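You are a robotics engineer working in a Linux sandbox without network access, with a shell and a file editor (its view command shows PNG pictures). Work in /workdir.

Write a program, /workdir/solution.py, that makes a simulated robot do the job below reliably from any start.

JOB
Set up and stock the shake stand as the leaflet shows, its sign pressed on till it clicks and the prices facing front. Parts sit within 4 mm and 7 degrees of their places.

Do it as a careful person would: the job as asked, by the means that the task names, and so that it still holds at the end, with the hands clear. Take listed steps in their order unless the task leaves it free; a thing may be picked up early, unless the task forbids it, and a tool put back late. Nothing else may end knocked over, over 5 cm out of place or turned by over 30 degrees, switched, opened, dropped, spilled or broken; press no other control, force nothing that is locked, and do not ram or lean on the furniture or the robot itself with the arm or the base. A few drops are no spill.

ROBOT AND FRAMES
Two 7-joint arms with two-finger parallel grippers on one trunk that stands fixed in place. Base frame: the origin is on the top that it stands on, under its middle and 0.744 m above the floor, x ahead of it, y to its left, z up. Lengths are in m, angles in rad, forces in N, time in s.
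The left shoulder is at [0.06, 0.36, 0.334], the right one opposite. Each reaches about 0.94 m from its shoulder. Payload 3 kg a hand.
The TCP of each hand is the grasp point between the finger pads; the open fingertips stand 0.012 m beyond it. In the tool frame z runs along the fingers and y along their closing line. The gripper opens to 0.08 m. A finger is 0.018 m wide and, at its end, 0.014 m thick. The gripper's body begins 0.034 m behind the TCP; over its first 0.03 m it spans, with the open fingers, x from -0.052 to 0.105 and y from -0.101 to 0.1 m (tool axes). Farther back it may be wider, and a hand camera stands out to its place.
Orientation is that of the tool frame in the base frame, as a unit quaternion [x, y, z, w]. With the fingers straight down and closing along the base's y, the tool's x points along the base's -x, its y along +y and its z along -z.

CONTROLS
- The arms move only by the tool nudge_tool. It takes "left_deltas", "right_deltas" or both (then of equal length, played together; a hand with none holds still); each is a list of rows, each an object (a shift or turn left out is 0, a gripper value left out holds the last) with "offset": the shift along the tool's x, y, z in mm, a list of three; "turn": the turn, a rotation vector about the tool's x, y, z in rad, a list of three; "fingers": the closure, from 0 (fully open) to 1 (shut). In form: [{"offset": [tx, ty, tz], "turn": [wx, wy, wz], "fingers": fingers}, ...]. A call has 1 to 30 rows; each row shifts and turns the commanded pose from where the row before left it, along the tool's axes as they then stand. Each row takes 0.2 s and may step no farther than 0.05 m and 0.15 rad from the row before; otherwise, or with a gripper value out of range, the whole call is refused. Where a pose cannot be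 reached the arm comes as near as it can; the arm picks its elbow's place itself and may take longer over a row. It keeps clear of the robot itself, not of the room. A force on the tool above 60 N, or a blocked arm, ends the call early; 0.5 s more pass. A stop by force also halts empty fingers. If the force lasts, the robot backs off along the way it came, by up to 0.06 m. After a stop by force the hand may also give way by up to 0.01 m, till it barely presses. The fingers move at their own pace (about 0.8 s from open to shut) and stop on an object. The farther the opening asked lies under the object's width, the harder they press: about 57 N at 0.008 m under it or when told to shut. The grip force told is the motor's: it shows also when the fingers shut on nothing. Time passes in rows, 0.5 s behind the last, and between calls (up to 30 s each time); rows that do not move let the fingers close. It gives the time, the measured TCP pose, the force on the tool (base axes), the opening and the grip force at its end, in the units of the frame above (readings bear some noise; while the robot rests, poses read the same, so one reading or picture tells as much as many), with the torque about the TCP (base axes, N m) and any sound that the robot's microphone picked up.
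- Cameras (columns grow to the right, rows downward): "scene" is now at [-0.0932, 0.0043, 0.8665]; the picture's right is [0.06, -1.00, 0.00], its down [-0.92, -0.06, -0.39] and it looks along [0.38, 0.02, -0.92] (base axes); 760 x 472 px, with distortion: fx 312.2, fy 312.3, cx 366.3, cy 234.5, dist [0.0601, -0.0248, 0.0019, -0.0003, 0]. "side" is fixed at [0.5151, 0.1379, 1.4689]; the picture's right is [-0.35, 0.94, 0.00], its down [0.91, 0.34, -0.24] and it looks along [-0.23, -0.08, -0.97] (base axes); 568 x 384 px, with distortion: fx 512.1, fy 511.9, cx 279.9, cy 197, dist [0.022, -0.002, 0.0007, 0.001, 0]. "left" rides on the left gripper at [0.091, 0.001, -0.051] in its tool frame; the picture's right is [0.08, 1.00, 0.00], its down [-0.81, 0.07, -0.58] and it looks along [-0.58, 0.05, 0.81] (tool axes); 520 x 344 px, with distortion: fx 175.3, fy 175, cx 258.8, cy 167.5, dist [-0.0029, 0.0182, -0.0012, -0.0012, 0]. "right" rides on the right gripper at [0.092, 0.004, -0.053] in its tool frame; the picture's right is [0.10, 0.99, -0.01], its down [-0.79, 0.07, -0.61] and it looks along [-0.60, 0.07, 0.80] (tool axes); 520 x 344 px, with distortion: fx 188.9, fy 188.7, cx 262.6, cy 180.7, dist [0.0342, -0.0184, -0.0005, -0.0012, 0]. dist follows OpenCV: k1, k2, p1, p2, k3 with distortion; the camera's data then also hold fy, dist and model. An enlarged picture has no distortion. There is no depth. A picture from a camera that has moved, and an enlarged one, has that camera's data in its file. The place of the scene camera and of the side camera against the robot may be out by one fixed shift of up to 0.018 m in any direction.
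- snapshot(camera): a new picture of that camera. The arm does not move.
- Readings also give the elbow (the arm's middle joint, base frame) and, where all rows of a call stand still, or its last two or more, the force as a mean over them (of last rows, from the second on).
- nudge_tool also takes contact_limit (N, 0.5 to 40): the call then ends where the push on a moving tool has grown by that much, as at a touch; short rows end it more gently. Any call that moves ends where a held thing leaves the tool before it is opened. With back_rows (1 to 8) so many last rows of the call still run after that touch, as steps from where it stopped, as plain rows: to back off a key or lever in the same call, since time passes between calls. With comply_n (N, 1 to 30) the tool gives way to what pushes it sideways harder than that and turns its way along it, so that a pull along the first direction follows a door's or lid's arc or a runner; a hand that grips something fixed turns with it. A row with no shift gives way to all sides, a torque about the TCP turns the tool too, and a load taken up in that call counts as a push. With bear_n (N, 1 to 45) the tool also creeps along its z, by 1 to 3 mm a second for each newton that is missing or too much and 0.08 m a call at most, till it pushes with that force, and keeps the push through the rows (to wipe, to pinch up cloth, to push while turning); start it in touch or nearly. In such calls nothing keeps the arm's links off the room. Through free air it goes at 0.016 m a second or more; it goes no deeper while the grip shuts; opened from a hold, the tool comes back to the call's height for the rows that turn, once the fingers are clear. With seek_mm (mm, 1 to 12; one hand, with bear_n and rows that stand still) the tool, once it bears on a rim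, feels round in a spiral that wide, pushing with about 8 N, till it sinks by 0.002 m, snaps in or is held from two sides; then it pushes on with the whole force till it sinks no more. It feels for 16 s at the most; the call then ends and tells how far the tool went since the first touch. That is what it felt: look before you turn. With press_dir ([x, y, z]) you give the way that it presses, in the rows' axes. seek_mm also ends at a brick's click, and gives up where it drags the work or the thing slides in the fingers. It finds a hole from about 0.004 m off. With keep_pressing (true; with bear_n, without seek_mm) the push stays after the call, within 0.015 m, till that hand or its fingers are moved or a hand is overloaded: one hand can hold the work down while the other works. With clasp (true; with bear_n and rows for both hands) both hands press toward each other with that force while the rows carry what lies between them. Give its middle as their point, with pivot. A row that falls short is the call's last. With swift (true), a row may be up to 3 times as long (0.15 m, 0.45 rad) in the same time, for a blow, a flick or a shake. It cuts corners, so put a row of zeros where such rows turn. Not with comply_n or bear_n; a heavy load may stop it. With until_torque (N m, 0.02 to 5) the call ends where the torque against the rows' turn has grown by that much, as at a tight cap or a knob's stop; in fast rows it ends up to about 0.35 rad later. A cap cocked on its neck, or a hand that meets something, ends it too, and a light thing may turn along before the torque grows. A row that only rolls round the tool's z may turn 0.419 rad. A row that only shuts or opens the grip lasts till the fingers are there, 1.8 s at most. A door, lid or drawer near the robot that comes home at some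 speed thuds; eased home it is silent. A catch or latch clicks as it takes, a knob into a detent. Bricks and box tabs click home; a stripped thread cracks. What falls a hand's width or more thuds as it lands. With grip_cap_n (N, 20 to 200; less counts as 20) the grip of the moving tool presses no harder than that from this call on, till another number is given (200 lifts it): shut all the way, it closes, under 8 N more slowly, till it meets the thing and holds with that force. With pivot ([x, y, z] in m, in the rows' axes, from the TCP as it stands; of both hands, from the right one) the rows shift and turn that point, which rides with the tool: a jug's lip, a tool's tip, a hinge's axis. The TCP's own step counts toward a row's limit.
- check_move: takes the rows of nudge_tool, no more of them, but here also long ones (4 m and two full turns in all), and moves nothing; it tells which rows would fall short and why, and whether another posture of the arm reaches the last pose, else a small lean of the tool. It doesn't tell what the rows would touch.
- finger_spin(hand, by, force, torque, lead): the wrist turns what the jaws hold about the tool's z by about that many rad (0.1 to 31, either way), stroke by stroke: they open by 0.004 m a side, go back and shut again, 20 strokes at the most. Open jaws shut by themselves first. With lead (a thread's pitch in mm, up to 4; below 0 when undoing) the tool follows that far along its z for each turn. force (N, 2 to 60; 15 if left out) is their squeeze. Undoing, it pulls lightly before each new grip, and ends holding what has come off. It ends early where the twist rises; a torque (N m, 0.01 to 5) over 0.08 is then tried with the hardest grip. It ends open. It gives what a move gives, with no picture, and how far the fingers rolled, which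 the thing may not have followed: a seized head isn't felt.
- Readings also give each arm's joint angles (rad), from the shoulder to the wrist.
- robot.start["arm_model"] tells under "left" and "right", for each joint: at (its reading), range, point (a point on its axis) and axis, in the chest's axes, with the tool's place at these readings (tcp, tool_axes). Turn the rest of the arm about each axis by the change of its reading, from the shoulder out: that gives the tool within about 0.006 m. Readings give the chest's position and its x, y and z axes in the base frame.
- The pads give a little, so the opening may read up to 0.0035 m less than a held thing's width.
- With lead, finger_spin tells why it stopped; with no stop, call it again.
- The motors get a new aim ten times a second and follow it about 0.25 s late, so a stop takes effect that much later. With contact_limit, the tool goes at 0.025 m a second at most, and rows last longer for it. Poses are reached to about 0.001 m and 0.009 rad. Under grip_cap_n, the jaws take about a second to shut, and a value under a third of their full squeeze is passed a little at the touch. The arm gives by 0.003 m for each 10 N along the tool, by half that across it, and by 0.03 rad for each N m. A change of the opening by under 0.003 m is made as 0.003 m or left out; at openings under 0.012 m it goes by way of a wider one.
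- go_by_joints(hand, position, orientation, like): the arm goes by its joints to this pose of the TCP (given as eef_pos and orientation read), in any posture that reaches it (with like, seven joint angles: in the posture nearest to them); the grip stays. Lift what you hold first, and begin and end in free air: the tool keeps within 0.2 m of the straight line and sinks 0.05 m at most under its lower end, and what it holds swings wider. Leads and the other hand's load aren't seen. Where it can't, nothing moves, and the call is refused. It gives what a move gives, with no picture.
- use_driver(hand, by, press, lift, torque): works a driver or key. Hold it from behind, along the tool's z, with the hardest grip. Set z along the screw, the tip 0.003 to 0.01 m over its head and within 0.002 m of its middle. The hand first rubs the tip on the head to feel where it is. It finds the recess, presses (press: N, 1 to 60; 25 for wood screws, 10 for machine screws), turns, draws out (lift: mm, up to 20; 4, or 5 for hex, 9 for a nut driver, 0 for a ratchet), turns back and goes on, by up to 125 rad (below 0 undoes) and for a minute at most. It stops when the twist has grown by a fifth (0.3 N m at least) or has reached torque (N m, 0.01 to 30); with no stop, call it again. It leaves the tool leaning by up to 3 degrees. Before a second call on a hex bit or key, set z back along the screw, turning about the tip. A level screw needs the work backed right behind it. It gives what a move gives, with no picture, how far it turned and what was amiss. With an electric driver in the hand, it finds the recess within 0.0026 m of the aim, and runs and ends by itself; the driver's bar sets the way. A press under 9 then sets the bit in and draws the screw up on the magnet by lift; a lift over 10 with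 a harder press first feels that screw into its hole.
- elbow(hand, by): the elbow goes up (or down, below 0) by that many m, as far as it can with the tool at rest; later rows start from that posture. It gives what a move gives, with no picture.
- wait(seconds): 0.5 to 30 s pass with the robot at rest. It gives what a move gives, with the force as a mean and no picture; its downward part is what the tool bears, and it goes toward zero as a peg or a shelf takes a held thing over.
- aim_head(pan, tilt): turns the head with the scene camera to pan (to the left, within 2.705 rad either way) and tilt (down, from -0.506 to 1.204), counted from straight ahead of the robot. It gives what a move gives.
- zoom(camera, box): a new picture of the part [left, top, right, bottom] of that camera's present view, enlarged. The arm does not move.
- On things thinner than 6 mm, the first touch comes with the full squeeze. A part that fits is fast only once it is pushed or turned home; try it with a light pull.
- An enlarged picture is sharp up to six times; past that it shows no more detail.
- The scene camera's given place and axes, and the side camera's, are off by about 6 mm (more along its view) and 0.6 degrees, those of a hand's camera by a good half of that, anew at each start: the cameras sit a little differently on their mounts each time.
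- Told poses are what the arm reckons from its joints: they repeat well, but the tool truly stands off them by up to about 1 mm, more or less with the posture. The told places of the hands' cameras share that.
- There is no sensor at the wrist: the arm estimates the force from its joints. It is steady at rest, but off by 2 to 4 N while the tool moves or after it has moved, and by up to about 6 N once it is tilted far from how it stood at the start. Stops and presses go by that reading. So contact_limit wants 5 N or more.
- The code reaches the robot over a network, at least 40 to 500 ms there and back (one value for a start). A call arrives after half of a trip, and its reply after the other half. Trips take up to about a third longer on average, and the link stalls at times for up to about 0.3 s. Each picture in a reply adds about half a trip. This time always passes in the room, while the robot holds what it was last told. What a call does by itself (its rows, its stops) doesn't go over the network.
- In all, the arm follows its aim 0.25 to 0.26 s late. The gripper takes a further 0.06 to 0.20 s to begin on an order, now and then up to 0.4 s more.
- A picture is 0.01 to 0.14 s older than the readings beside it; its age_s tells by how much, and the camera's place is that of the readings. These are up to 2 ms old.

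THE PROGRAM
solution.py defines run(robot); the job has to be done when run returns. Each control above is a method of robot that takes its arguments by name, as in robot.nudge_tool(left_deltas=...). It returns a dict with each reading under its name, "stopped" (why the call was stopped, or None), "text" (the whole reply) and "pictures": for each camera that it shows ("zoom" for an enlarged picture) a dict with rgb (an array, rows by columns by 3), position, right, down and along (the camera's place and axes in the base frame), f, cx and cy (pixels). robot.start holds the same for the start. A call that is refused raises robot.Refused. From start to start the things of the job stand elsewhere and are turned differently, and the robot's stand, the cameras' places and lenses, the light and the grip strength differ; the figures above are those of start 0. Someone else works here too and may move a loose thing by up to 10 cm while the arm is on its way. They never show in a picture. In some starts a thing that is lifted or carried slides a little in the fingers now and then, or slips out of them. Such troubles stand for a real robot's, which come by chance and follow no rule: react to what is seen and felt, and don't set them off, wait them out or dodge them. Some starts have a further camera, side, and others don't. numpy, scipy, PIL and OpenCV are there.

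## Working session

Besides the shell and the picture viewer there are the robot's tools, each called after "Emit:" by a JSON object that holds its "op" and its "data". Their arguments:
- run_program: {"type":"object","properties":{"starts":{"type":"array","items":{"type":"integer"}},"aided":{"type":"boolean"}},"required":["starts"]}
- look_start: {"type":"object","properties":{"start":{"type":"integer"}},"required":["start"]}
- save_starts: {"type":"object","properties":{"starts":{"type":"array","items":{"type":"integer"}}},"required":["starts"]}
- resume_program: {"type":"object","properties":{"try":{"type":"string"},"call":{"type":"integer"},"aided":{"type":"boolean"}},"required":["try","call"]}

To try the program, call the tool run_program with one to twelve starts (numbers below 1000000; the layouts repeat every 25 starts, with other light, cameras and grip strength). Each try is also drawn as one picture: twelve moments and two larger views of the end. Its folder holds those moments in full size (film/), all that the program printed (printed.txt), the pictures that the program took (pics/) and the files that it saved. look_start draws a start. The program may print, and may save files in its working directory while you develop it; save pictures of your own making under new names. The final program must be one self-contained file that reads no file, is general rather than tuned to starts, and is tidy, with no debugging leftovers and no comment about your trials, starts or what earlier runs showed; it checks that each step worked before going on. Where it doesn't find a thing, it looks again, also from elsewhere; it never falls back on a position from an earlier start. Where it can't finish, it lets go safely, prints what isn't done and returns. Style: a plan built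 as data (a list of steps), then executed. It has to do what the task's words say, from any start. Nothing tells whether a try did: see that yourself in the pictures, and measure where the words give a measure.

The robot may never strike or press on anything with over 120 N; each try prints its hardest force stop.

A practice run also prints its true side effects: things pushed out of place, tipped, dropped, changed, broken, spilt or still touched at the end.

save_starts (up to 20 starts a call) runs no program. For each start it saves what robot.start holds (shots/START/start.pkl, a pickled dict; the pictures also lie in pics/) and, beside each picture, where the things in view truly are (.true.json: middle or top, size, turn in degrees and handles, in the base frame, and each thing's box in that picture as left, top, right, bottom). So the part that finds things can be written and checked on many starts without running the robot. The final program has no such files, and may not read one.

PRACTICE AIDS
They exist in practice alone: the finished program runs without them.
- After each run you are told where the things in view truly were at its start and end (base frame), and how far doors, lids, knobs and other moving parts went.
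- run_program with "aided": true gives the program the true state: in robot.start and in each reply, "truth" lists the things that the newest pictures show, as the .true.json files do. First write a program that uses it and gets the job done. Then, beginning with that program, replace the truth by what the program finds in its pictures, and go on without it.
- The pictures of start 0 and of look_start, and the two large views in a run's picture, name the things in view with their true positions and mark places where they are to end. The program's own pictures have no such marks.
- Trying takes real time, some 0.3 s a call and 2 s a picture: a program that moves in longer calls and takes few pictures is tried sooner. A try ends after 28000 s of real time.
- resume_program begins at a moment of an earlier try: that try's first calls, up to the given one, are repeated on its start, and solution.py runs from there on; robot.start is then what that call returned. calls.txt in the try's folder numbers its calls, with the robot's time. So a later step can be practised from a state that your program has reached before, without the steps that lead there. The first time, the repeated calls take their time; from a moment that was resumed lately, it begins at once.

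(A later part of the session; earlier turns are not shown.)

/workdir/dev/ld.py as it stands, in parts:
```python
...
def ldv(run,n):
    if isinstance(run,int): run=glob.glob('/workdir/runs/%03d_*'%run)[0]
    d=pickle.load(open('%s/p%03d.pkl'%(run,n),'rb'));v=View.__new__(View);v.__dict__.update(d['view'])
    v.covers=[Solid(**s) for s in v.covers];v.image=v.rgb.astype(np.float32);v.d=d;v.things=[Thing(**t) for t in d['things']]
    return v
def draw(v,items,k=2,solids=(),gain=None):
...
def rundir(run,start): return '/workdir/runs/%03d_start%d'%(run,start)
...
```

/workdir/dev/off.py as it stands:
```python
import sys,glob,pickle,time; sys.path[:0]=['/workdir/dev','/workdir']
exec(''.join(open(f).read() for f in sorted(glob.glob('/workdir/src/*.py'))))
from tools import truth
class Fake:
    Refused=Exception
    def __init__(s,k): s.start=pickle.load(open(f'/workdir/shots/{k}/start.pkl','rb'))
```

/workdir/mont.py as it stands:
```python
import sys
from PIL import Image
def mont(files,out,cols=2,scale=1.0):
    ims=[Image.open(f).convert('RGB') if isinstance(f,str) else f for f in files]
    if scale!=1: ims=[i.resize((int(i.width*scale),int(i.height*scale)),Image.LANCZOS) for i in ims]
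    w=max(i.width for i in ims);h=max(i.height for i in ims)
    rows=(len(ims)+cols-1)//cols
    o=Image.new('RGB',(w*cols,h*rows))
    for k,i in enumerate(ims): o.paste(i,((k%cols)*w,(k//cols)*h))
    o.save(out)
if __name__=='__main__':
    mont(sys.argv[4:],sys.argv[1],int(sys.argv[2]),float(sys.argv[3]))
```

```bash
cd /workdir; grep "fits ->" runs/035_start302/log.txt | sed -n 3,12p | cut -c1-170; sed -n '/^\[520/,/^\[526/p' runs/035_start319/log.txt | cut -c1-250; sed -n '/^\[19[0-8]/p;/^\[24[0-5]/p' runs/035_start319/log.txt | cut -c1-200; cat > /tmp/v.py <<'EOF'
exec(open('/workdir/dev/ld.py').read())
ims=[]
for a in sys.argv[1:]:
    r,k,ns=a.split(':')
    for n in ns.split(','):
        v=ldv(rundir(int(r),int(k)),int(n));ims.append(draw(v,[],1))
mont(ims,'/tmp/m.png',3)
EOF
cp /tmp/v.py dev/v.py
```

```text
[229|381|439] fits -> divider [57, 59, 61] ['0.73 [498.0, 343.0, 55.0] t89', '0.52 [511.0, 345.0, 37.0] t15', '0.40 [509.0, 351.0, 29.0] t17']
[244|408|462] fits -> divider [62, 63, 64, 65] ['0.91 [495.0, 341.0, 55.0] t93', '0.91 [495.0, 341.0, 55.0] t93', '0.76 [461.0, 112.0, 38.0] t166']
[256|427|482] fits -> divider [67, 69, 71] ['0.74 [498.0, 343.0, 55.0] t90', '0.74 [498.0, 343.0, 55.0] t90', '0.73 [498.0, 343.0, 55.0] t90']
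[268|447|502] fits -> divider [73, 75, 77] ['0.45 [470.0, 129.0, 10.0] t4', '0.44 [462.0, 109.0, 24.0] t12', '0.42 [468.0, 137.0, 14.0] t2']
[283|472|533] fits -> divider [62, 63, 64, 65, 78, 79, 80, 81] ['0.87 [496.0, 341.0, 54.0] t93', '0.87 [496.0, 341.0, 54.0] t93', '0.60 [478.0, 239.0, 18.0] t10']
[296|500|560] fits -> divider [83, 85, 87] ['0.94 [498.0, 343.0, 56.0] t90', '0.94 [498.0, 343.0, 56.0] t90', '0.92 [498.0, 343.0, 56.0] t90']
[444|772|852] fits -> bottle [109, 110, 111, 112] ['0.91 [198.0, -108.0, 51.0] t1', '0.56 [29.0, -10.0, 87.0] t138', '0.56 [373.0, 145.0, 68.0] t157']
[457|792|869] fits -> bottle [116, 118, 120] ['0.94 [199.0, -108.0, 52.0] t1', '0.90 [199.0, -108.0, 52.0] t1', '0.89 [199.0, -108.0, 52.0] t1']
[520|1003|1142] fits -> divider [129, 131, 133] ['0.99 [336.0, 298.0, -9.0] t90', '0.67 [337.0, 298.0, -3.0] t101', '0.65 [337.0, 298.0, -3.0] t102']
[520|1003|1142] examine -> EXAMINE True divider [336.0, 298.0, -9.0] [-0.0, 1.0, 0.01] askew  TRUE [-0.4, -0.2, 0.2] yaw -1.6 tilt 90
[520|1003|1145] slide SLIDE divider left w0 at[-0.0, 18.0, 28.0] tilt0->flat(T) [300.0, 325.0, -9.0] c1.2 [-40.0, 0.0]
[524|1070|1230] PRINT put in the right divider: the left arm has no free way
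[542|1098|1251] fit_support -> 138 0.86 ([352.0, 153.0, -10.0], -80) 0.947
[542|1098|1251] fit_support -> 138 0.40 ([359.0, 154.0, -10.0], 100) 0.947
[542|1098|1252] fit_support -> 138 0.39 ([359.0, 154.0, -10.0], 100) 0.947
[542|1098|1252] fit_support -> 138 0.87 ([352.0, 153.0, -10.0], -80) 0.947
[542|1098|1252]   measure panel [138] True 0.83/0.83 moved [-0.0, -0.6, -0.2] [-0.3, -0.0, -0.0] TRUE [-0.5, -1.1, 0.8] yaw 0.5 tilt 0
[542|1098|1252] locate -> LOCATE base True ([352.0, 153.0, -10.0], -80)
[545|1103|1257] fit_support -> 139 0.95 ([354.0, 467.0, -10.0], -98) 0.947
[545|1103|1257] fit_support -> 139 0.85 ([354.0, 467.0, -10.0], 82) 0.947
[545|1103|1257] fit_support -> 139 0.85 ([354.0, 467.0, -10.0], 82) 0.947
[545|1103|1257] fit_support -> 139 0.96 ([354.0, 468.0, -10.0], -98) 0.947
[545|1103|1257] locate -> LOCATE rack True ([354.0, 468.0, -10.0], -98)
[545|1103|1257]   measure bottle [134, 135, 136, 137] True 0.92/0.92 moved [-0.1, 0.0, -0.0] [0.0, 0.0, 0.0] TRUE [0.6, -0.2, 1.0] yaw 7.0 tilt 0
[545|1103|1258]   measure bottle [134, 135, 136, 137] True 0.95/0.95 moved [-0.0, 0.1, 0.0] [0.0, 0.0, 0.0] TRUE [1.0, -0.0, 0.8] yaw -23.0 tilt 0
[545|1103|1258]   measure bottle [134, 135, 136, 137] True 0.89/0.90 moved [0.0, 0.0, 0.1] [0.0, 0.0, 0.0] TRUE [0.5, -0.1, 0.3] yaw 15.0 tilt 0
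[545|1103|1258]   measure bottle [134, 135, 136, 137] True 0.97/0.97 moved [-0.2, 0.1, -0.1] [0.0, 0.0, 0.0] TRUE [1.4, 0.3, 0.7] yaw -19.0 tilt 0
[545|1103|1258]   measure bottle [134, 135, 136, 137] True 0.93/0.91 moved [-0.1, 0.2, -0.1] [0.0, 0.0, 0.0] TRUE [1.1, -0.1, 0.5] yaw -26.0 tilt 0
[545|1103|1258]   measure bottle [134, 135, 136, 137] True 0.92/0.91 moved [-0.1, 0.1, 0.0] [0.0, 0.0, 0.0] TRUE [0.9, 0.3, 0.5] yaw -41.0 tilt 0
[558|1119|1275] fits -> divider [141, 143, 145] ['1.00 [336.0, 298.0, -9.0] t90', '1.00 [336.0, 298.0, -9.0] t90', '1.00 [336.0, 298.0, -9.0] t90']
[558|1119|1275] examine -> EXAMINE True divider [336.0, 298.0, -9.0] [0.0, 1.0, 0.01] askew  TRUE [-0.2, -0.1, 0.1] yaw -1.6 tilt 90
[558|1119|1278] PRINT put in the right divider: no hand can pick up the divider that fell
[577|1154|1302] fit_support -> 150 0.89 ([352.0, 153.0, -10.0], -80) 0.947
[577|1154|1303] fit_support -> 150 0.40 ([359.0, 155.0, -10.0], 100) 0.947
[577|1154|1303] fit_support -> 150 0.41 ([359.0, 154.0, -10.0], 100) 0.946
[577|1154|1303] fit_support -> 150 0.90 ([352.0, 153.0, -10.0], -80) 0.947
[577|1154|1303]   measure panel [150] True 0.83/0.82 moved [0.0, 0.5, -0.3] [0.2, -0.0, 0.0] TRUE [-0.4, -0.9, 1.1] yaw 0.5 tilt 0
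[577|1154|1303] locate -> LOCATE base True ([352.0, 153.0, -10.0], -80)
[580|1160|1308] fit_support -> 151 0.94 ([355.0, 467.0, -10.0], -98) 0.946
[580|1160|1308] fit_support -> 151 0.86 ([355.0, 467.0, -10.0], 82) 0.947
[580|1160|1308] fit_support -> 151 0.86 ([355.0, 467.0, -10.0], 82) 0.947
[580|1160|1309] fit_support -> 151 0.94 ([355.0, 467.0, -10.0], -98) 0.947
[580|1160|1309] locate -> LOCATE rack True ([355.0, 467.0, -10.0], -98)
[580|1160|1309]   measure bottle [146, 147, 148, 149] True 0.93/0.93 moved [0.0, -0.1, 0.0] [0.0, 0.0, 0.0] TRUE [0.6, -0.1, 1.0] yaw 7.0 tilt 0
[580|1160|1309]   measure bottle [146, 147, 148, 149] True 0.94/0.94 moved [0.1, -0.3, -0.1] [0.0, 0.0, 0.0] TRUE [0.9, 0.2, 0.8] yaw -23.0 tilt 0
[580|1160|1309]   measure bottle [146, 147, 148, 149] True 0.90/0.91 moved [0.0, -0.1, 0.0] [0.0, 0.0, 0.0] TRUE [0.5, -0.0, 0.3] yaw 15.0 tilt 0
[580|1160|1309]   measure bottle [146, 147, 148, 149] True 0.95/0.94 moved [0.2, -0.1, 0.0] [0.0, 0.0, 0.0] TRUE [1.2, 0.4, 0.6] yaw -19.0 tilt 0
[580|1160|1309]   measure bottle [146, 147, 148, 149] True 0.90/0.89 moved [0.1, -0.3, 0.0] [0.0, 0.0, 0.0] TRUE [1.0, 0.2, 0.5] yaw -26.0 tilt 0
[580|1160|1309]   measure bottle [146, 147, 148, 149] True 0.90/0.88 moved [0.1, -0.0, 0.0] [0.0, 0.0, 0.0] TRUE [0.8, 0.3, 0.4] yaw -41.0 tilt 0
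[593|1176|1327] fits -> divider [153, 155, 157] ['1.00 [336.0, 298.0, -9.0] t90', '1.00 [336.0, 298.0, -9.0] t90', '0.62 [337.0, 299.0, -3.0] t76']
[593|1176|1327] examine -> EXAMINE True divider [336.0, 298.0, -9.0] [0.0, 1.0, 0.0] askew  TRUE [-0.3, -0.2, 0.0] yaw -1.6 tilt 90
[593|1176|1331] PRINT put in the right divider: no hand can pick up the divider that fell
[612|1211|1355] fit_support -> 162 0.87 ([352.0, 154.0, -10.0], -80) 0.947
[612|1211|1355] fit_support -> 162 0.40 ([359.0, 155.0, -10.0], 100) 0.946
[612|1211|1355] fit_support -> 162 0.40 ([359.0, 155.0, -10.0], 100) 0.946
[612|1211|1356] fit_support -> 162 0.87 ([352.0, 154.0, -10.0], -80) 0.946
[612|1211|1356]   measure panel [162] True 0.84/0.84 moved [0.1, 0.1, -0.2] [0.1, 0.0, -0.0] TRUE [-0.3, -1.2, 1.2] yaw 0.5 tilt 0
[612|1211|1356] locate -> LOCATE base True ([352.0, 154.0, -10.0], -80)
[615|1216|1360] fit_support -> 163 0.93 ([355.0, 467.0, -10.0], -98) 0.946
[615|1216|1360] fit_support -> 163 0.84 ([354.0, 467.0, -10.0], 82) 0.947
[615|1216|1360] fit_support -> 163 0.85 ([354.0, 467.0, -10.0], 82) 0.947
[615|1216|1360] fit_support -> 163 0.93 ([355.0, 467.0, -10.0], -98) 0.947
[615|1216|1360] locate -> LOCATE rack True ([355.0, 467.0, -10.0], -98)
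[615|1216|1361]   measure bottle [158, 159, 160, 161] True 0.90/0.89 moved [-0.1, 0.2, 0.1] [0.0, 0.0, 0.0] TRUE [0.7, -0.2, 0.9] yaw 7.0 tilt 0
[615|1216|1361]   measure bottle [158, 159, 160, 161] True 0.95/0.95 moved [-0.2, 0.1, 0.1] [0.0, 0.0, 0.0] TRUE [1.1, 0.1, 0.7] yaw -23.0 tilt 0
[615|1216|1361]   measure bottle [158, 159, 160, 161] True 0.92/0.93 moved [-0.1, 0.1, 0.1] [0.0, 0.0, 0.0] TRUE [0.6, -0.2, 0.2] yaw 15.0 tilt 0
[615|1216|1361]   measure bottle [158, 159, 160, 161] True 0.95/0.94 moved [-0.3, 0.2, 0.0] [0.0, 0.0, 0.0] TRUE [1.5, 0.2, 0.6] yaw -19.0 tilt 0
[615|1216|1361]   measure bottle [158, 159, 160, 161] True 0.94/0.93 moved [-0.4, 0.2, 0.0] [0.0, 0.0, 0.0] TRUE [1.4, -0.0, 0.5] yaw -26.0 tilt 0
[615|1216|1361]   measure bottle [158, 159, 160, 161] True 0.89/0.87 moved [-0.2, 0.1, -0.0] [0.0, 0.0, 0.0] TRUE [1.0, 0.2, 0.4] yaw -41.0 tilt 0
[628|1232|1378] fits -> divider [165, 167, 169] ['1.00 [336.0, 298.0, -9.0] t90', '1.00 [336.0, 298.0, -9.0] t90', '0.72 [337.0, 298.0, -5.0] t81']
[628|1232|1378] examine -> EXAMINE True divider [336.0, 298.0, -9.0] [0.0, 1.0, -0.0] askew  TRUE [-0.4, -0.1, 0.0] yaw -1.6 tilt 90
[628|1232|1382] PRINT put in the right divider: no hand can pick up the divider that fell
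[647|1268|1406] fit_support -> 174 0.88 ([352.0, 154.0, -10.0], -80) 0.947
[647|1268|1406] fit_support -> 174 0.41 ([359.0, 155.0, -10.0], 100) 0.947
[647|1268|1406] fit_support -> 174 0.40 ([359.0, 155.0, -10.0], 100) 0.947
[647|1268|1407] fit_support -> 174 0.87 ([352.0, 154.0, -10.0], -80) 0.947
[647|1268|1407]   measure panel [174] True 0.84/0.84 moved [0.0, 0.1, -0.1] [0.0, 0.0, -0.0] TRUE [-0.2, -1.2, 1.3] yaw 0.5 tilt 0
[647|1268|1407] locate -> LOCATE base True ([352.0, 154.0, -10.0], -80)
[650|1273|1411] fit_support -> 175 0.95 ([354.0, 467.0, -10.0], -98) 0.947
[650|1273|1411] fit_support -> 175 0.84 ([354.0, 467.0, -10.0], 82) 0.948
[650|1273|1411] fit_support -> 175 0.84 ([354.0, 467.0, -10.0], 82) 0.948
[650|1273|1411] fit_support -> 175 0.95 ([354.0, 467.0, -10.0], -98) 0.947
[650|1273|1411] locate -> LOCATE rack True ([354.0, 467.0, -10.0], -98)
[650|1273|1411]   measure bottle [170, 171, 172, 173] True 0.91/0.91 moved [-0.1, -0.1, -0.0] [0.0, 0.0, 0.0] TRUE [0.8, -0.2, 0.9] yaw 7.0 tilt 0
[650|1273|1411]   measure bottle [170, 171, 172, 173] True 0.95/0.94 moved [0.1, -0.1, -0.0] [0.0, 0.0, 0.0] TRUE [1.1, 0.2, 0.7] yaw -23.0 tilt 0
[650|1273|1411]   measure bottle [170, 171, 172, 173] True 0.90/0.91 moved [-0.0, -0.3, 0.0] [0.0, 0.0, 0.0] TRUE [0.6, 0.1, 0.2] yaw 15.0 tilt 0
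[650|1273|1411]   measure bottle [170, 171, 172, 173] True 0.93/0.92 moved [0.1, -0.3, 0.0] [0.0, 0.0, 0.0] TRUE [1.5, 0.5, 0.6] yaw -19.0 tilt 0
[650|1273|1411]   measure bottle [170, 171, 172, 173] True 0.91/0.90 moved [0.2, -0.3, 0.0] [0.0, 0.0, 0.0] TRUE [1.2, 0.3, 0.4] yaw -26.0 tilt 0
[650|1273|1411]   measure bottle [170, 171, 172, 173] True 0.90/0.88 moved [0.1, -0.1, 0.0] [0.0, 0.0, 0.0] TRUE [0.9, 0.3, 0.4] yaw -41.0 tilt 0
[663|1288|1427] fits -> divider [177, 179, 181] ['1.00 [336.0, 298.0, -9.0] t90', '1.00 [336.0, 298.0, -9.0] t90', '0.35 [321.0, 300.0, -4.0] t80']
[663|1288|1427] examine -> EXAMINE True divider [336.0, 298.0, -9.0] [0.0, 1.0, 0.0] askew  TRUE [-0.3, -0.2, 0.1] yaw -1.6 tilt 90
[663|1288|1430] PRINT put in the right divider: no hand can pick up the divider that fell
[682|1324|1454] fit_support -> 186 0.88 ([352.0, 154.0, -10.0], -80) 0.947
[682|1324|1454] fit_support -> 186 0.40 ([359.0, 155.0, -10.0], 100) 0.946
[682|1324|1455] fit_support -> 186 0.40 ([359.0, 155.0, -10.0], 100) 0.947
[682|1324|1455] fit_support -> 186 0.87 ([352.0, 154.0, -10.0], -80) 0.947
[682|1324|1455]   measure panel [186] True 0.86/0.86 moved [0.1, -0.0, -0.0] [-0.0, -0.0, -0.0] TRUE [-0.2, -1.2, 1.3] yaw 0.5 tilt 0
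[682|1324|1455] locate -> LOCATE base True ([352.0, 154.0, -10.0], -80)
[685|1329|1460] fit_support -> 187 0.94 ([354.0, 467.0, -10.0], -98) 0.947
[685|1329|1460] fit_support -> 187 0.85 ([354.0, 467.0, -10.0], 82) 0.947
[685|1329|1461] fit_support -> 187 0.85 ([354.0, 467.0, -10.0], 82) 0.947
[685|1329|1461] fit_support -> 187 0.94 ([354.0, 467.0, -10.0], -98) 0.947
[685|1329|1461] locate -> LOCATE rack True ([354.0, 467.0, -10.0], -98)
[685|1329|1461]   measure bottle [182, 183, 184, 185] True 0.93/0.92 moved [0.1, -0.1, 0.1] [0.0, 0.0, 0.0] TRUE [0.7, -0.1, 0.9] yaw 7.0 tilt 0
[685|1329|1461]   measure bottle [182, 183, 184, 185] True 0.95/0.96 moved [0.1, 0.0, 0.1] [0.0, 0.0, 0.0] TRUE [1.0, 0.1, 0.7] yaw -23.0 tilt 0
[685|1329|1461]   measure bottle [182, 183, 184, 185] True 0.92/0.93 moved [0.1, 0.1, 0.1] [0.0, 0.0, 0.0] TRUE [0.5, -0.0, 0.2] yaw 15.0 tilt 0
[685|1329|1461]   measure bottle [182, 183, 184, 185] True 0.95/0.94 moved [-0.0, 0.1, 0.0] [0.0, 0.0, 0.0] TRUE [1.5, 0.3, 0.6] yaw -19.0 tilt 0
[685|1329|1461]   measure bottle [182, 183, 184, 185] True 0.90/0.89 moved [0.0, 0.2, -0.0] [0.0, 0.0, 0.0] TRUE [1.1, 0.1, 0.4] yaw -26.0 tilt 0
[685|1329|1461]   measure bottle [182, 183, 184, 185] True 0.89/0.86 moved [0.1, -0.1, 0.0] [0.0, 0.0, 0.0] TRUE [0.8, 0.4, 0.4] yaw -41.0 tilt 0
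[698|1346|1479] fits -> divider [189, 191, 193] ['1.00 [336.0, 298.0, -9.0] t90', '1.00 [336.0, 298.0, -9.0] t90', '1.00 [336.0, 298.0, -9.0] t90']
[698|1346|1479] examine -> EXAMINE True divider [336.0, 298.0, -9.0] [0.0, 1.0, 0.0] askew  TRUE [-0.3, -0.3, 0.1] yaw -1.6 tilt 90
[698|1346|1483] PRINT put in the right divider: no hand can pick up the divider that fell
[717|1381|1506] fit_support -> 198 0.90 ([352.0, 154.0, -10.0], -80) 0.947
[717|1381|1507] fit_support -> 198 0.39 ([359.0, 155.0, -10.0], 100) 0.948
[717|1381|1507] fit_support -> 198 0.39 ([359.0, 155.0, -10.0], 100) 0.947
[717|1381|1507] fit_support -> 198 0.90 ([352.0, 154.0, -10.0], -80) 0.947
[717|1381|1507]   measure panel [198] True 0.84/0.84 moved [-0.1, 0.1, -0.0] [0.0, -0.0, -0.0] TRUE [-0.2, -1.3, 1.3] yaw 0.5 tilt 0
[717|1381|1507] locate -> LOCATE base True ([352.0, 154.0, -10.0], -80)
[720|1386|1512] fit_support -> 199 0.94 ([355.0, 467.0, -10.0], -98) 0.946
[720|1386|1512] fit_support -> 199 0.85 ([354.0, 467.0, -10.0], 82) 0.946
[720|1386|1512] fit_support -> 199 0.85 ([354.0, 467.0, -10.0], 82) 0.946
[720|1386|1512] fit_support -> 199 0.94 ([355.0, 467.0, -10.0], -98) 0.946
[720|1386|1512] locate -> LOCATE rack True ([355.0, 467.0, -10.0], -98)
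[720|1386|1512]   measure bottle [194, 195, 196, 197] True 0.88/0.87 moved [-0.1, -0.1, -0.1] [0.0, 0.0, 0.0] TRUE [0.8, -0.0, 0.9] yaw 7.0 tilt 0
[720|1386|1513]   measure bottle [194, 195, 196, 197] True 0.93/0.93 moved [-0.1, -0.2, -0.1] [0.0, 0.0, 0.0] TRUE [1.1, 0.4, 0.7] yaw -23.0 tilt 0
[720|1386|1513]   measure bottle [194, 195, 196, 197] True 0.91/0.92 moved [-0.2, -0.2, -0.0] [0.0, 0.0, 0.0] TRUE [0.7, 0.1, 0.2] yaw 15.0 tilt 0
[720|1386|1513]   measure bottle [194, 195, 196, 197] True 0.95/0.94 moved [-0.1, -0.1, 0.0] [0.0, 0.0, 0.0] TRUE [1.6, 0.5, 0.6] yaw -19.0 tilt 0
[720|1386|1513]   measure bottle [194, 195, 196, 197] True 0.91/0.90 moved [-0.1, -0.1, 0.0] [0.0, 0.0, 0.0] TRUE [1.3, 0.2, 0.4] yaw -26.0 tilt 0
[720|1386|1513]   measure bottle [194, 195, 196, 197] True 0.90/0.89 moved [-0.1, -0.1, 0.0] [0.0, 0.0, 0.0] TRUE [1.0, 0.5, 0.4] yaw -41.0 tilt 0
[733|1402|1530] fits -> divider [201, 203, 205] ['1.00 [336.0, 298.0, -9.0] t90', '1.00 [336.0, 298.0, -9.0] t90', '1.00 [336.0, 298.0, -9.0] t90']
[733|1402|1530] examine -> EXAMINE True divider [336.0, 298.0, -9.0] [0.0, 1.0, 0.01] askew  TRUE [-0.4, -0.2, 0.1] yaw -1.6 tilt 90
[733|1402|1534] PRINT put in the right divider: no hand can pick up the divider that fell
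[752|1438|1559] fit_support -> 210 0.89 ([352.0, 154.0, -10.0], -80) 0.947
[752|1438|1559] fit_support -> 210 0.40 ([359.0, 155.0, -10.0], 100) 0.947
[752|1438|1560] fit_support -> 210 0.41 ([359.0, 155.0, -10.0], 100) 0.947
[752|1438|1560] fit_support -> 210 0.88 ([352.0, 154.0, -10.0], -80) 0.948
[752|1438|1560]   measure panel [210] True 0.84/0.84 moved [0.1, -0.1, 0.0] [-0.1, -0.0, 0.0] TRUE [-0.4, -1.2, 1.3] yaw 0.5 tilt 0
[752|1438|1560] locate -> LOCATE base True ([352.0, 154.0, -10.0], -80)
[755|1444|1565] fit_support -> 211 0.95 ([354.0, 467.0, -10.0], -98) 0.947
[755|1444|1565] fit_support -> 211 0.84 ([354.0, 467.0, -10.0], 82) 0.947
[755|1444|1565] fit_support -> 211 0.84 ([354.0, 467.0, -10.0], 82) 0.947
[755|1444|1565] fit_support -> 211 0.96 ([354.0, 467.0, -10.0], -98) 0.947
[755|1444|1565] locate -> LOCATE rack True ([354.0, 467.0, -10.0], -98)
[755|1444|1565]   measure bottle [206, 207, 208, 209] True 0.92/0.92 moved [0.0, 0.2, -0.0] [0.0, 0.0, 0.0] TRUE [0.7, -0.2, 1.0] yaw 7.0 tilt 0
[755|1444|1566]   measure bottle [206, 207, 208, 209] True 0.95/0.96 moved [0.1, 0.2, 0.0] [0.0, 0.0, 0.0] TRUE [1.0, 0.2, 0.7] yaw -23.0 tilt 0
[755|1444|1566]   measure bottle [206, 207, 208, 209] True 0.91/0.91 moved [0.1, 0.1, -0.1] [0.0, 0.0, 0.0] TRUE [0.6, 0.0, 0.3] yaw 15.0 tilt 0
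[755|1444|1566]   measure bottle [206, 207, 208, 209] True 0.95/0.94 moved [0.0, 0.1, -0.0] [0.0, 0.0, 0.0] TRUE [1.5, 0.4, 0.6] yaw -19.0 tilt 0
[755|1444|1566]   measure bottle [206, 207, 208, 209] True 0.93/0.93 moved [0.0, 0.1, -0.0] [0.0, 0.0, 0.0] TRUE [1.3, 0.1, 0.4] yaw -26.0 tilt 0
[755|1444|1566]   measure bottle [206, 207, 208, 209] True 0.91/0.90 moved [0.1, 0.2, 0.0] [0.0, 0.0, 0.0] TRUE [0.9, 0.3, 0.4] yaw -41.0 tilt 0
[768|1460|1584] fits -> divider [213, 215, 217] ['1.00 [336.0, 298.0, -9.0] t90', '1.00 [336.0, 298.0, -9.0] t90', '1.00 [336.0, 298.0, -9.0] t90']
[768|1460|1584] examine -> EXAMINE True divider [336.0, 298.0, -9.0] [0.01, 1.0, -0.0] askew  TRUE [-0.4, -0.1, 0.0] yaw -1.6 tilt 90
[768|1460|1587] PRINT put in the right divider: no hand can pick up the divider that fell
[787|1495|1611] fit_support -> 222 0.88 ([352.0, 154.0, -10.0], -80) 0.947
[787|1495|1612] fit_support -> 222 0.39 ([359.0, 155.0, -10.0], 100) 0.947
[787|1495|1612] fit_support -> 222 0.38 ([359.0, 155.0, -10.0], 100) 0.947
[787|1495|1613] fit_support -> 222 0.86 ([352.0, 154.0, -10.0], -80) 0.947
[787|1495|1613]   measure panel [222] True 0.84/0.84 moved [-0.1, -0.0, 0.0] [0.0, 0.0, -0.0] TRUE [-0.2, -1.3, 1.3] yaw 0.5 tilt 0
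[787|1495|1613] locate -> LOCATE base True ([352.0, 154.0, -10.0], -80)
[790|1501|1617] fit_support -> 223 0.93 ([354.0, 467.0, -10.0], -98) 0.947
[790|1501|1617] fit_support -> 223 0.85 ([354.0, 467.0, -10.0], 82) 0.947
[790|1501|1617] fit_support -> 223 0.85 ([354.0, 467.0, -10.0], 82) 0.947
[790|1501|1617] fit_support -> 223 0.95 ([354.0, 467.0, -10.0], -98) 0.947
[790|1501|1617] locate -> LOCATE rack True ([354.0, 467.0, -10.0], -98)
[790|1501|1618]   measure bottle [218, 219, 220, 221] True 0.89/0.88 moved [0.0, -0.2, 0.0] [0.0, 0.0, 0.0] TRUE [0.7, 0.0, 0.9] yaw 7.0 tilt 0
[790|1501|1618]   measure bottle [218, 219, 220, 221] True 0.93/0.92 moved [-0.1, -0.0, 0.1] [0.0, 0.0, 0.0] TRUE [1.1, 0.2, 0.6] yaw -23.0 tilt 0
[790|1501|1618]   measure bottle [218, 219, 220, 221] True 0.92/0.92 moved [0.0, -0.2, 0.1] [0.0, 0.0, 0.0] TRUE [0.6, 0.2, 0.2] yaw 15.0 tilt 0
[790|1501|1618]   measure bottle [218, 219, 220, 221] True 0.92/0.92 moved [-0.1, -0.0, 0.1] [0.0, 0.0, 0.0] TRUE [1.7, 0.4, 0.5] yaw -19.0 tilt 0
[790|1501|1618]   measure bottle [218, 219, 220, 221] True 0.93/0.92 moved [0.0, -0.1, 0.0] [0.0, 0.0, 0.0] TRUE [1.2, 0.2, 0.4] yaw -26.0 tilt 0
[790|1501|1618]   measure bottle [218, 219, 220, 221] True 0.92/0.91 moved [-0.1, -0.2, 0.0] [0.0, 0.0, 0.0] TRUE [1.0, 0.6, 0.3] yaw -41.0 tilt 0
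[803|1517|1635] fits -> divider [225, 227, 229] ['1.00 [336.0, 298.0, -9.0] t90', '1.00 [336.0, 298.0, -9.0] t90', '1.00 [336.0, 298.0, -9.0] t90']
[803|1517|1635] examine -> EXAMINE True divider [336.0, 298.0, -9.0] [0.0, 1.0, 0.01] askew  TRUE [-0.3, -0.4, -0.1] yaw -1.6 tilt 90
[803|1517|1639] PRINT put in the right divider: no hand can pick up the divider that fell
[822|1553|1663] fit_support -> 234 0.86 ([352.0, 154.0, -10.0], -80) 0.948
[822|1553|1663] fit_support -> 234 0.38 ([359.0, 155.0, -10.0], 100) 0.947
[822|1553|1664] fit_support -> 234 0.39 ([359.0, 155.0, -10.0], 100) 0.947
[822|1553|1664] fit_support -> 234 0.87 ([352.0, 154.0, -10.0], -80) 0.947
[822|1553|1664]   measure panel [234] True 0.82/0.81 moved [-0.0, -0.2, 0.0] [-0.1, -0.0, 0.0] TRUE [-0.2, -1.0, 1.2] yaw 0.5 tilt 0
[822|1553|1664] locate -> LOCATE base True ([352.0, 154.0, -10.0], -80)
[825|1558|1668] fit_support -> 235 0.96 ([355.0, 467.0, -10.0], -98) 0.947
[825|1558|1669] fit_support -> 235 0.87 ([354.0, 467.0, -10.0], 82) 0.947
[825|1558|1669] fit_support -> 235 0.86 ([354.0, 467.0, -10.0], 82) 0.947
[825|1558|1669] fit_support -> 235 0.96 ([355.0, 467.0, -10.0], -98) 0.947
[825|1558|1669] locate -> LOCATE rack True ([355.0, 467.0, -10.0], -98)
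[825|1558|1669]   measure bottle [230, 231, 232, 233] True 0.90/0.90 moved [-0.1, 0.1, 0.0] [0.0, 0.0, 0.0] TRUE [0.8, -0.1, 0.9] yaw 7.0 tilt 0
[825|1558|1669]   measure bottle [230, 231, 232, 233] True 0.95/0.95 moved [0.1, -0.0, 0.0] [0.0, 0.0, 0.0] TRUE [1.0, 0.2, 0.6] yaw -23.0 tilt 0
[825|1558|1669]   measure bottle [230, 231, 232, 233] True 0.90/0.91 moved [0.1, 0.1, 0.0] [0.0, 0.0, 0.0] TRUE [0.5, 0.1, 0.2] yaw 15.0 tilt 0
[825|1558|1669]   measure bottle [230, 231, 232, 233] True 0.97/0.96 moved [0.2, 0.0, -0.0] [0.0, 0.0, 0.0] TRUE [1.5, 0.4, 0.6] yaw -19.0 tilt 0
[825|1558|1669]   measure bottle [230, 231, 232, 233] True 0.94/0.93 moved [-0.0, 0.1, -0.0] [0.0, 0.0, 0.0] TRUE [1.3, 0.1, 0.4] yaw -26.0 tilt 0
[825|1558|1669]   measure bottle [230, 231, 232, 233] True 0.88/0.84 moved [0.1, 0.2, 0.0] [0.0, 0.0, 0.0] TRUE [0.9, 0.3, 0.3] yaw -41.0 tilt 0
[838|1574|1686] fits -> divider [237, 239, 241] ['1.00 [336.0, 298.0, -8.0] t89', '1.00 [336.0, 298.0, -8.0] t89', '1.00 [336.0, 298.0, -8.0] t89']
[838|1574|1686] examine -> EXAMINE True divider [336.0, 298.0, -8.0] [0.0, 1.0, 0.01] askew  TRUE [-0.4, -0.5, 0.1] yaw -1.6 tilt 90
[838|1574|1690] PRINT put in the right divider: no hand can pick up the divider that fell
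[857|1609|1713] fit_support -> 246 0.88 ([352.0, 154.0, -10.0], -80) 0.947
[857|1609|1714] fit_support -> 246 0.41 ([359.0, 155.0, -10.0], 100) 0.946
[857|1609|1714] fit_support -> 246 0.41 ([359.0, 155.0, -10.0], 100) 0.947
[857|1609|1715] fit_support -> 246 0.87 ([352.0, 154.0, -10.0], -80) 0.947
[857|1609|1715]   measure panel [246] True 0.84/0.83 moved [0.0, -0.1, -0.1] [-0.0, -0.0, -0.0] TRUE [-0.4, -1.1, 1.3] yaw 0.5 tilt 0
[857|1609|1715] locate -> LOCATE base True ([352.0, 154.0, -10.0], -80)
[860|1615|1719] fit_support -> 247 0.94 ([354.0, 467.0, -10.0], -98) 0.946
[860|1615|1719] fit_support -> 247 0.85 ([354.0, 467.0, -10.0], 82) 0.946
[860|1615|1720] fit_support -> 247 0.86 ([354.0, 467.0, -10.0], 82) 0.946
[860|1615|1720] fit_support -> 247 0.94 ([354.0, 467.0, -10.0], -98) 0.946
[860|1615|1720] locate -> LOCATE rack True ([354.0, 467.0, -10.0], -98)
[860|1615|1720]   measure bottle [242, 243, 244, 245] True 0.91/0.91 moved [0.1, 0.1, 0.0] [0.0, 0.0, 0.0] TRUE [0.7, -0.2, 0.9] yaw 7.0 tilt 0
[860|1615|1720]   measure bottle [242, 243, 244, 245] True 0.94/0.94 moved [-0.0, 0.2, 0.0] [0.0, 0.0, 0.0] TRUE [1.0, 0.0, 0.6] yaw -23.0 tilt 0
[860|1615|1720]   measure bottle [242, 243, 244, 245] True 0.92/0.93 moved [0.0, 0.0, 0.1] [0.0, 0.0, 0.0] TRUE [0.5, 0.0, 0.1] yaw 15.0 tilt 0
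[860|1615|1720]   measure bottle [242, 243, 244, 245] True 0.95/0.94 moved [0.0, 0.1, 0.1] [0.0, 0.0, 0.0] TRUE [1.5, 0.4, 0.5] yaw -19.0 tilt 0
[860|1615|1720]   measure bottle [242, 243, 244, 245] True 0.91/0.90 moved [0.0, 0.1, 0.0] [0.0, 0.0, 0.0] TRUE [1.2, 0.1, 0.4] yaw -26.0 tilt 0
[860|1615|1720]   measure bottle [242, 243, 244, 245] True 0.89/0.86 moved [-0.0, -0.1, 0.0] [0.0, 0.0, 0.0] TRUE [0.9, 0.4, 0.3] yaw -41.0 tilt 0
[873|1630|1736] fits -> divider [249, 251, 253] ['1.00 [336.0, 298.0, -9.0] t90', '1.00 [336.0, 298.0, -9.0] t90', '0.36 [357.0, 295.0, -4.0] t80']
[873|1630|1736] examine -> EXAMINE True divider [336.0, 298.0, -9.0] [0.0, 1.0, 0.01] askew  TRUE [-0.3, 0.0, 0.1] yaw -1.6 tilt 90
[873|1630|1740] PRINT put in the right divider: no hand can pick up the divider that fell
[875|1643|1746] PRINT Not done: put in the right divider; put in the back left bottle; put in the back middle bottle; put in the back right bottle; put in the front left bottle; put in the front middle bottle; put in the front right bottle; put in th
[875|1643|1747] PRINT VERDICT worst 317.9 right divider [-0.7, 56.8, 0.3] 0 0 back left bottle [27.8, -240.1, -13.0] 0 0 back middle bottle [209.2, -18.7, -13.0] 0 0
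[190|341|397] fits -> sign [49, 51, 53] ['0.88 [346.0, 468.0, 10.0] t93', '0.87 [346.0, 468.0, 10.0] t93', '0.82 [349.0, 468.0, 1.0] t64']
[190|341|397] examine -> EXAMINE True sign [346.0, 468.0, 10.0] [-0.0, 1.0, -0.06] askew  TRUE [0.0, 0.9, -0.2] yaw -0.2 tilt 94
[190|341|413] bring RIGHTING sign left w55 at[-28.0, 16.0, 26.0] tilt11->end [355.0, 437.0, 82.0] c2.8
[193|366|426]   measure sign [54] True 0.97/0.98 moved [-0.0, 1.1, -0.2] [0.8, -0.0, 0.3] TRUE [0.1, 0.3, 0.0] yaw -0.2 tilt 94
[196|373|431]    ! nudge_tool stopped in row 5 (left hand): touch None
[197|375|433] grasp -> 0.0537 0.0549 43.1
[198|376|435]    ! nudge_tool stopped in row 4 (left hand): the held thing left the tool None
[198|376|435] PRINT press the sign on till it clicks: the sign slipped out of the fingers
[241|458|520]    ! nudge_tool stopped in row 4 (left hand): touch None
[242|459|523] grasp -> 0.0537 0.0549 42.9
[245|462|533]    ODD POSTURE left [-0.281, -0.038, -0.248, 2.843, 0.527, 0.59, 0.339] [-0.097, 0.264, -0.043, 2.152, -0.264, 1.916, -3.339] [-0.215, 0.227, -0.051, 2.225, -0.059, 1.761, -3.194]
[245|468|533]    ! go_by_joints stopped (left hand): the held thing left the tool None
[245|468|533] PRINT press the sign on till it clicks: the left arm was stopped: stopped (left hand): the held thing left the tool; the commanded pose is now the measured one
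```

```bash
cd /workdir && wc -l src/*.py && ls dev | head -80 && ls runs | tail -20 && cat mk
```

```text
    86 src/10_geometry.py
   128 src/20_arm.py
   130 src/30_solids.py
   125 src/40_views.py
   176 src/45_things.py
   143 src/47_fit.py
   106 src/48_find.py
   123 src/49_strays.py
   102 src/50_rig.py
   186 src/60_motion.py
   219 src/65_scene.py
   263 src/67_survey.py
   129 src/68_search.py
   275 src/70_grasps.py
    61 src/75_stand.py
   119 src/77_room.py
    50 src/78_righting.py
   262 src/80_handling.py
   219 src/90_plan.py
  2902 total
a1.py
a2.py
col1.py
drops.py
e1.py
e10.py
e11.py
e12.py
e2.py
e3.py
e4.py
e5.py
e6.py
e7.py
e8.py
e9.py
ed.py
ev.py
fallen.pkl
fitbase.py
gaps.py
hooks.py
layouts.py
ld.py
lib0.py
lib1.py
odd.sh
off.py
rec.sh
sim.py
study.py
t1.py
t10.py
t11.py
t12.py
t13.py
t14.py
t15.py
t16.py
t17.py
t18.py
t19.py
t2.py
t20.py
t21.py
t22.py
t23.py
t24.py
t25.py
t26.py
t27.py
t28.py
t29.py
t3.py
t30.py
t31.py
t32.py
t33.py
t34.py
t35.py
t36.py
t37.py
t38.py
t39.py
t4.py
t40.py
t41.py
t5.py
t6.py
t7.py
t8.py
t9.py
tools.py
v.py
x1.py
x2.py
x3.py
033_start34
033_start37
034_start18
034_start19
034_start20
034_start21
034_start22
034_start23
034_start24
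034_start54
034_start57
034_start59
034_start62
035_start302
035_start305
035_start306
035_start310
035_start319
035_start321
035_start323
#!/bin/sh
cd /workdir && cat src/*.py dev/hooks.py "$@" > solution.py && python -m py_compile solution.py && rm -rf __pycache__
```

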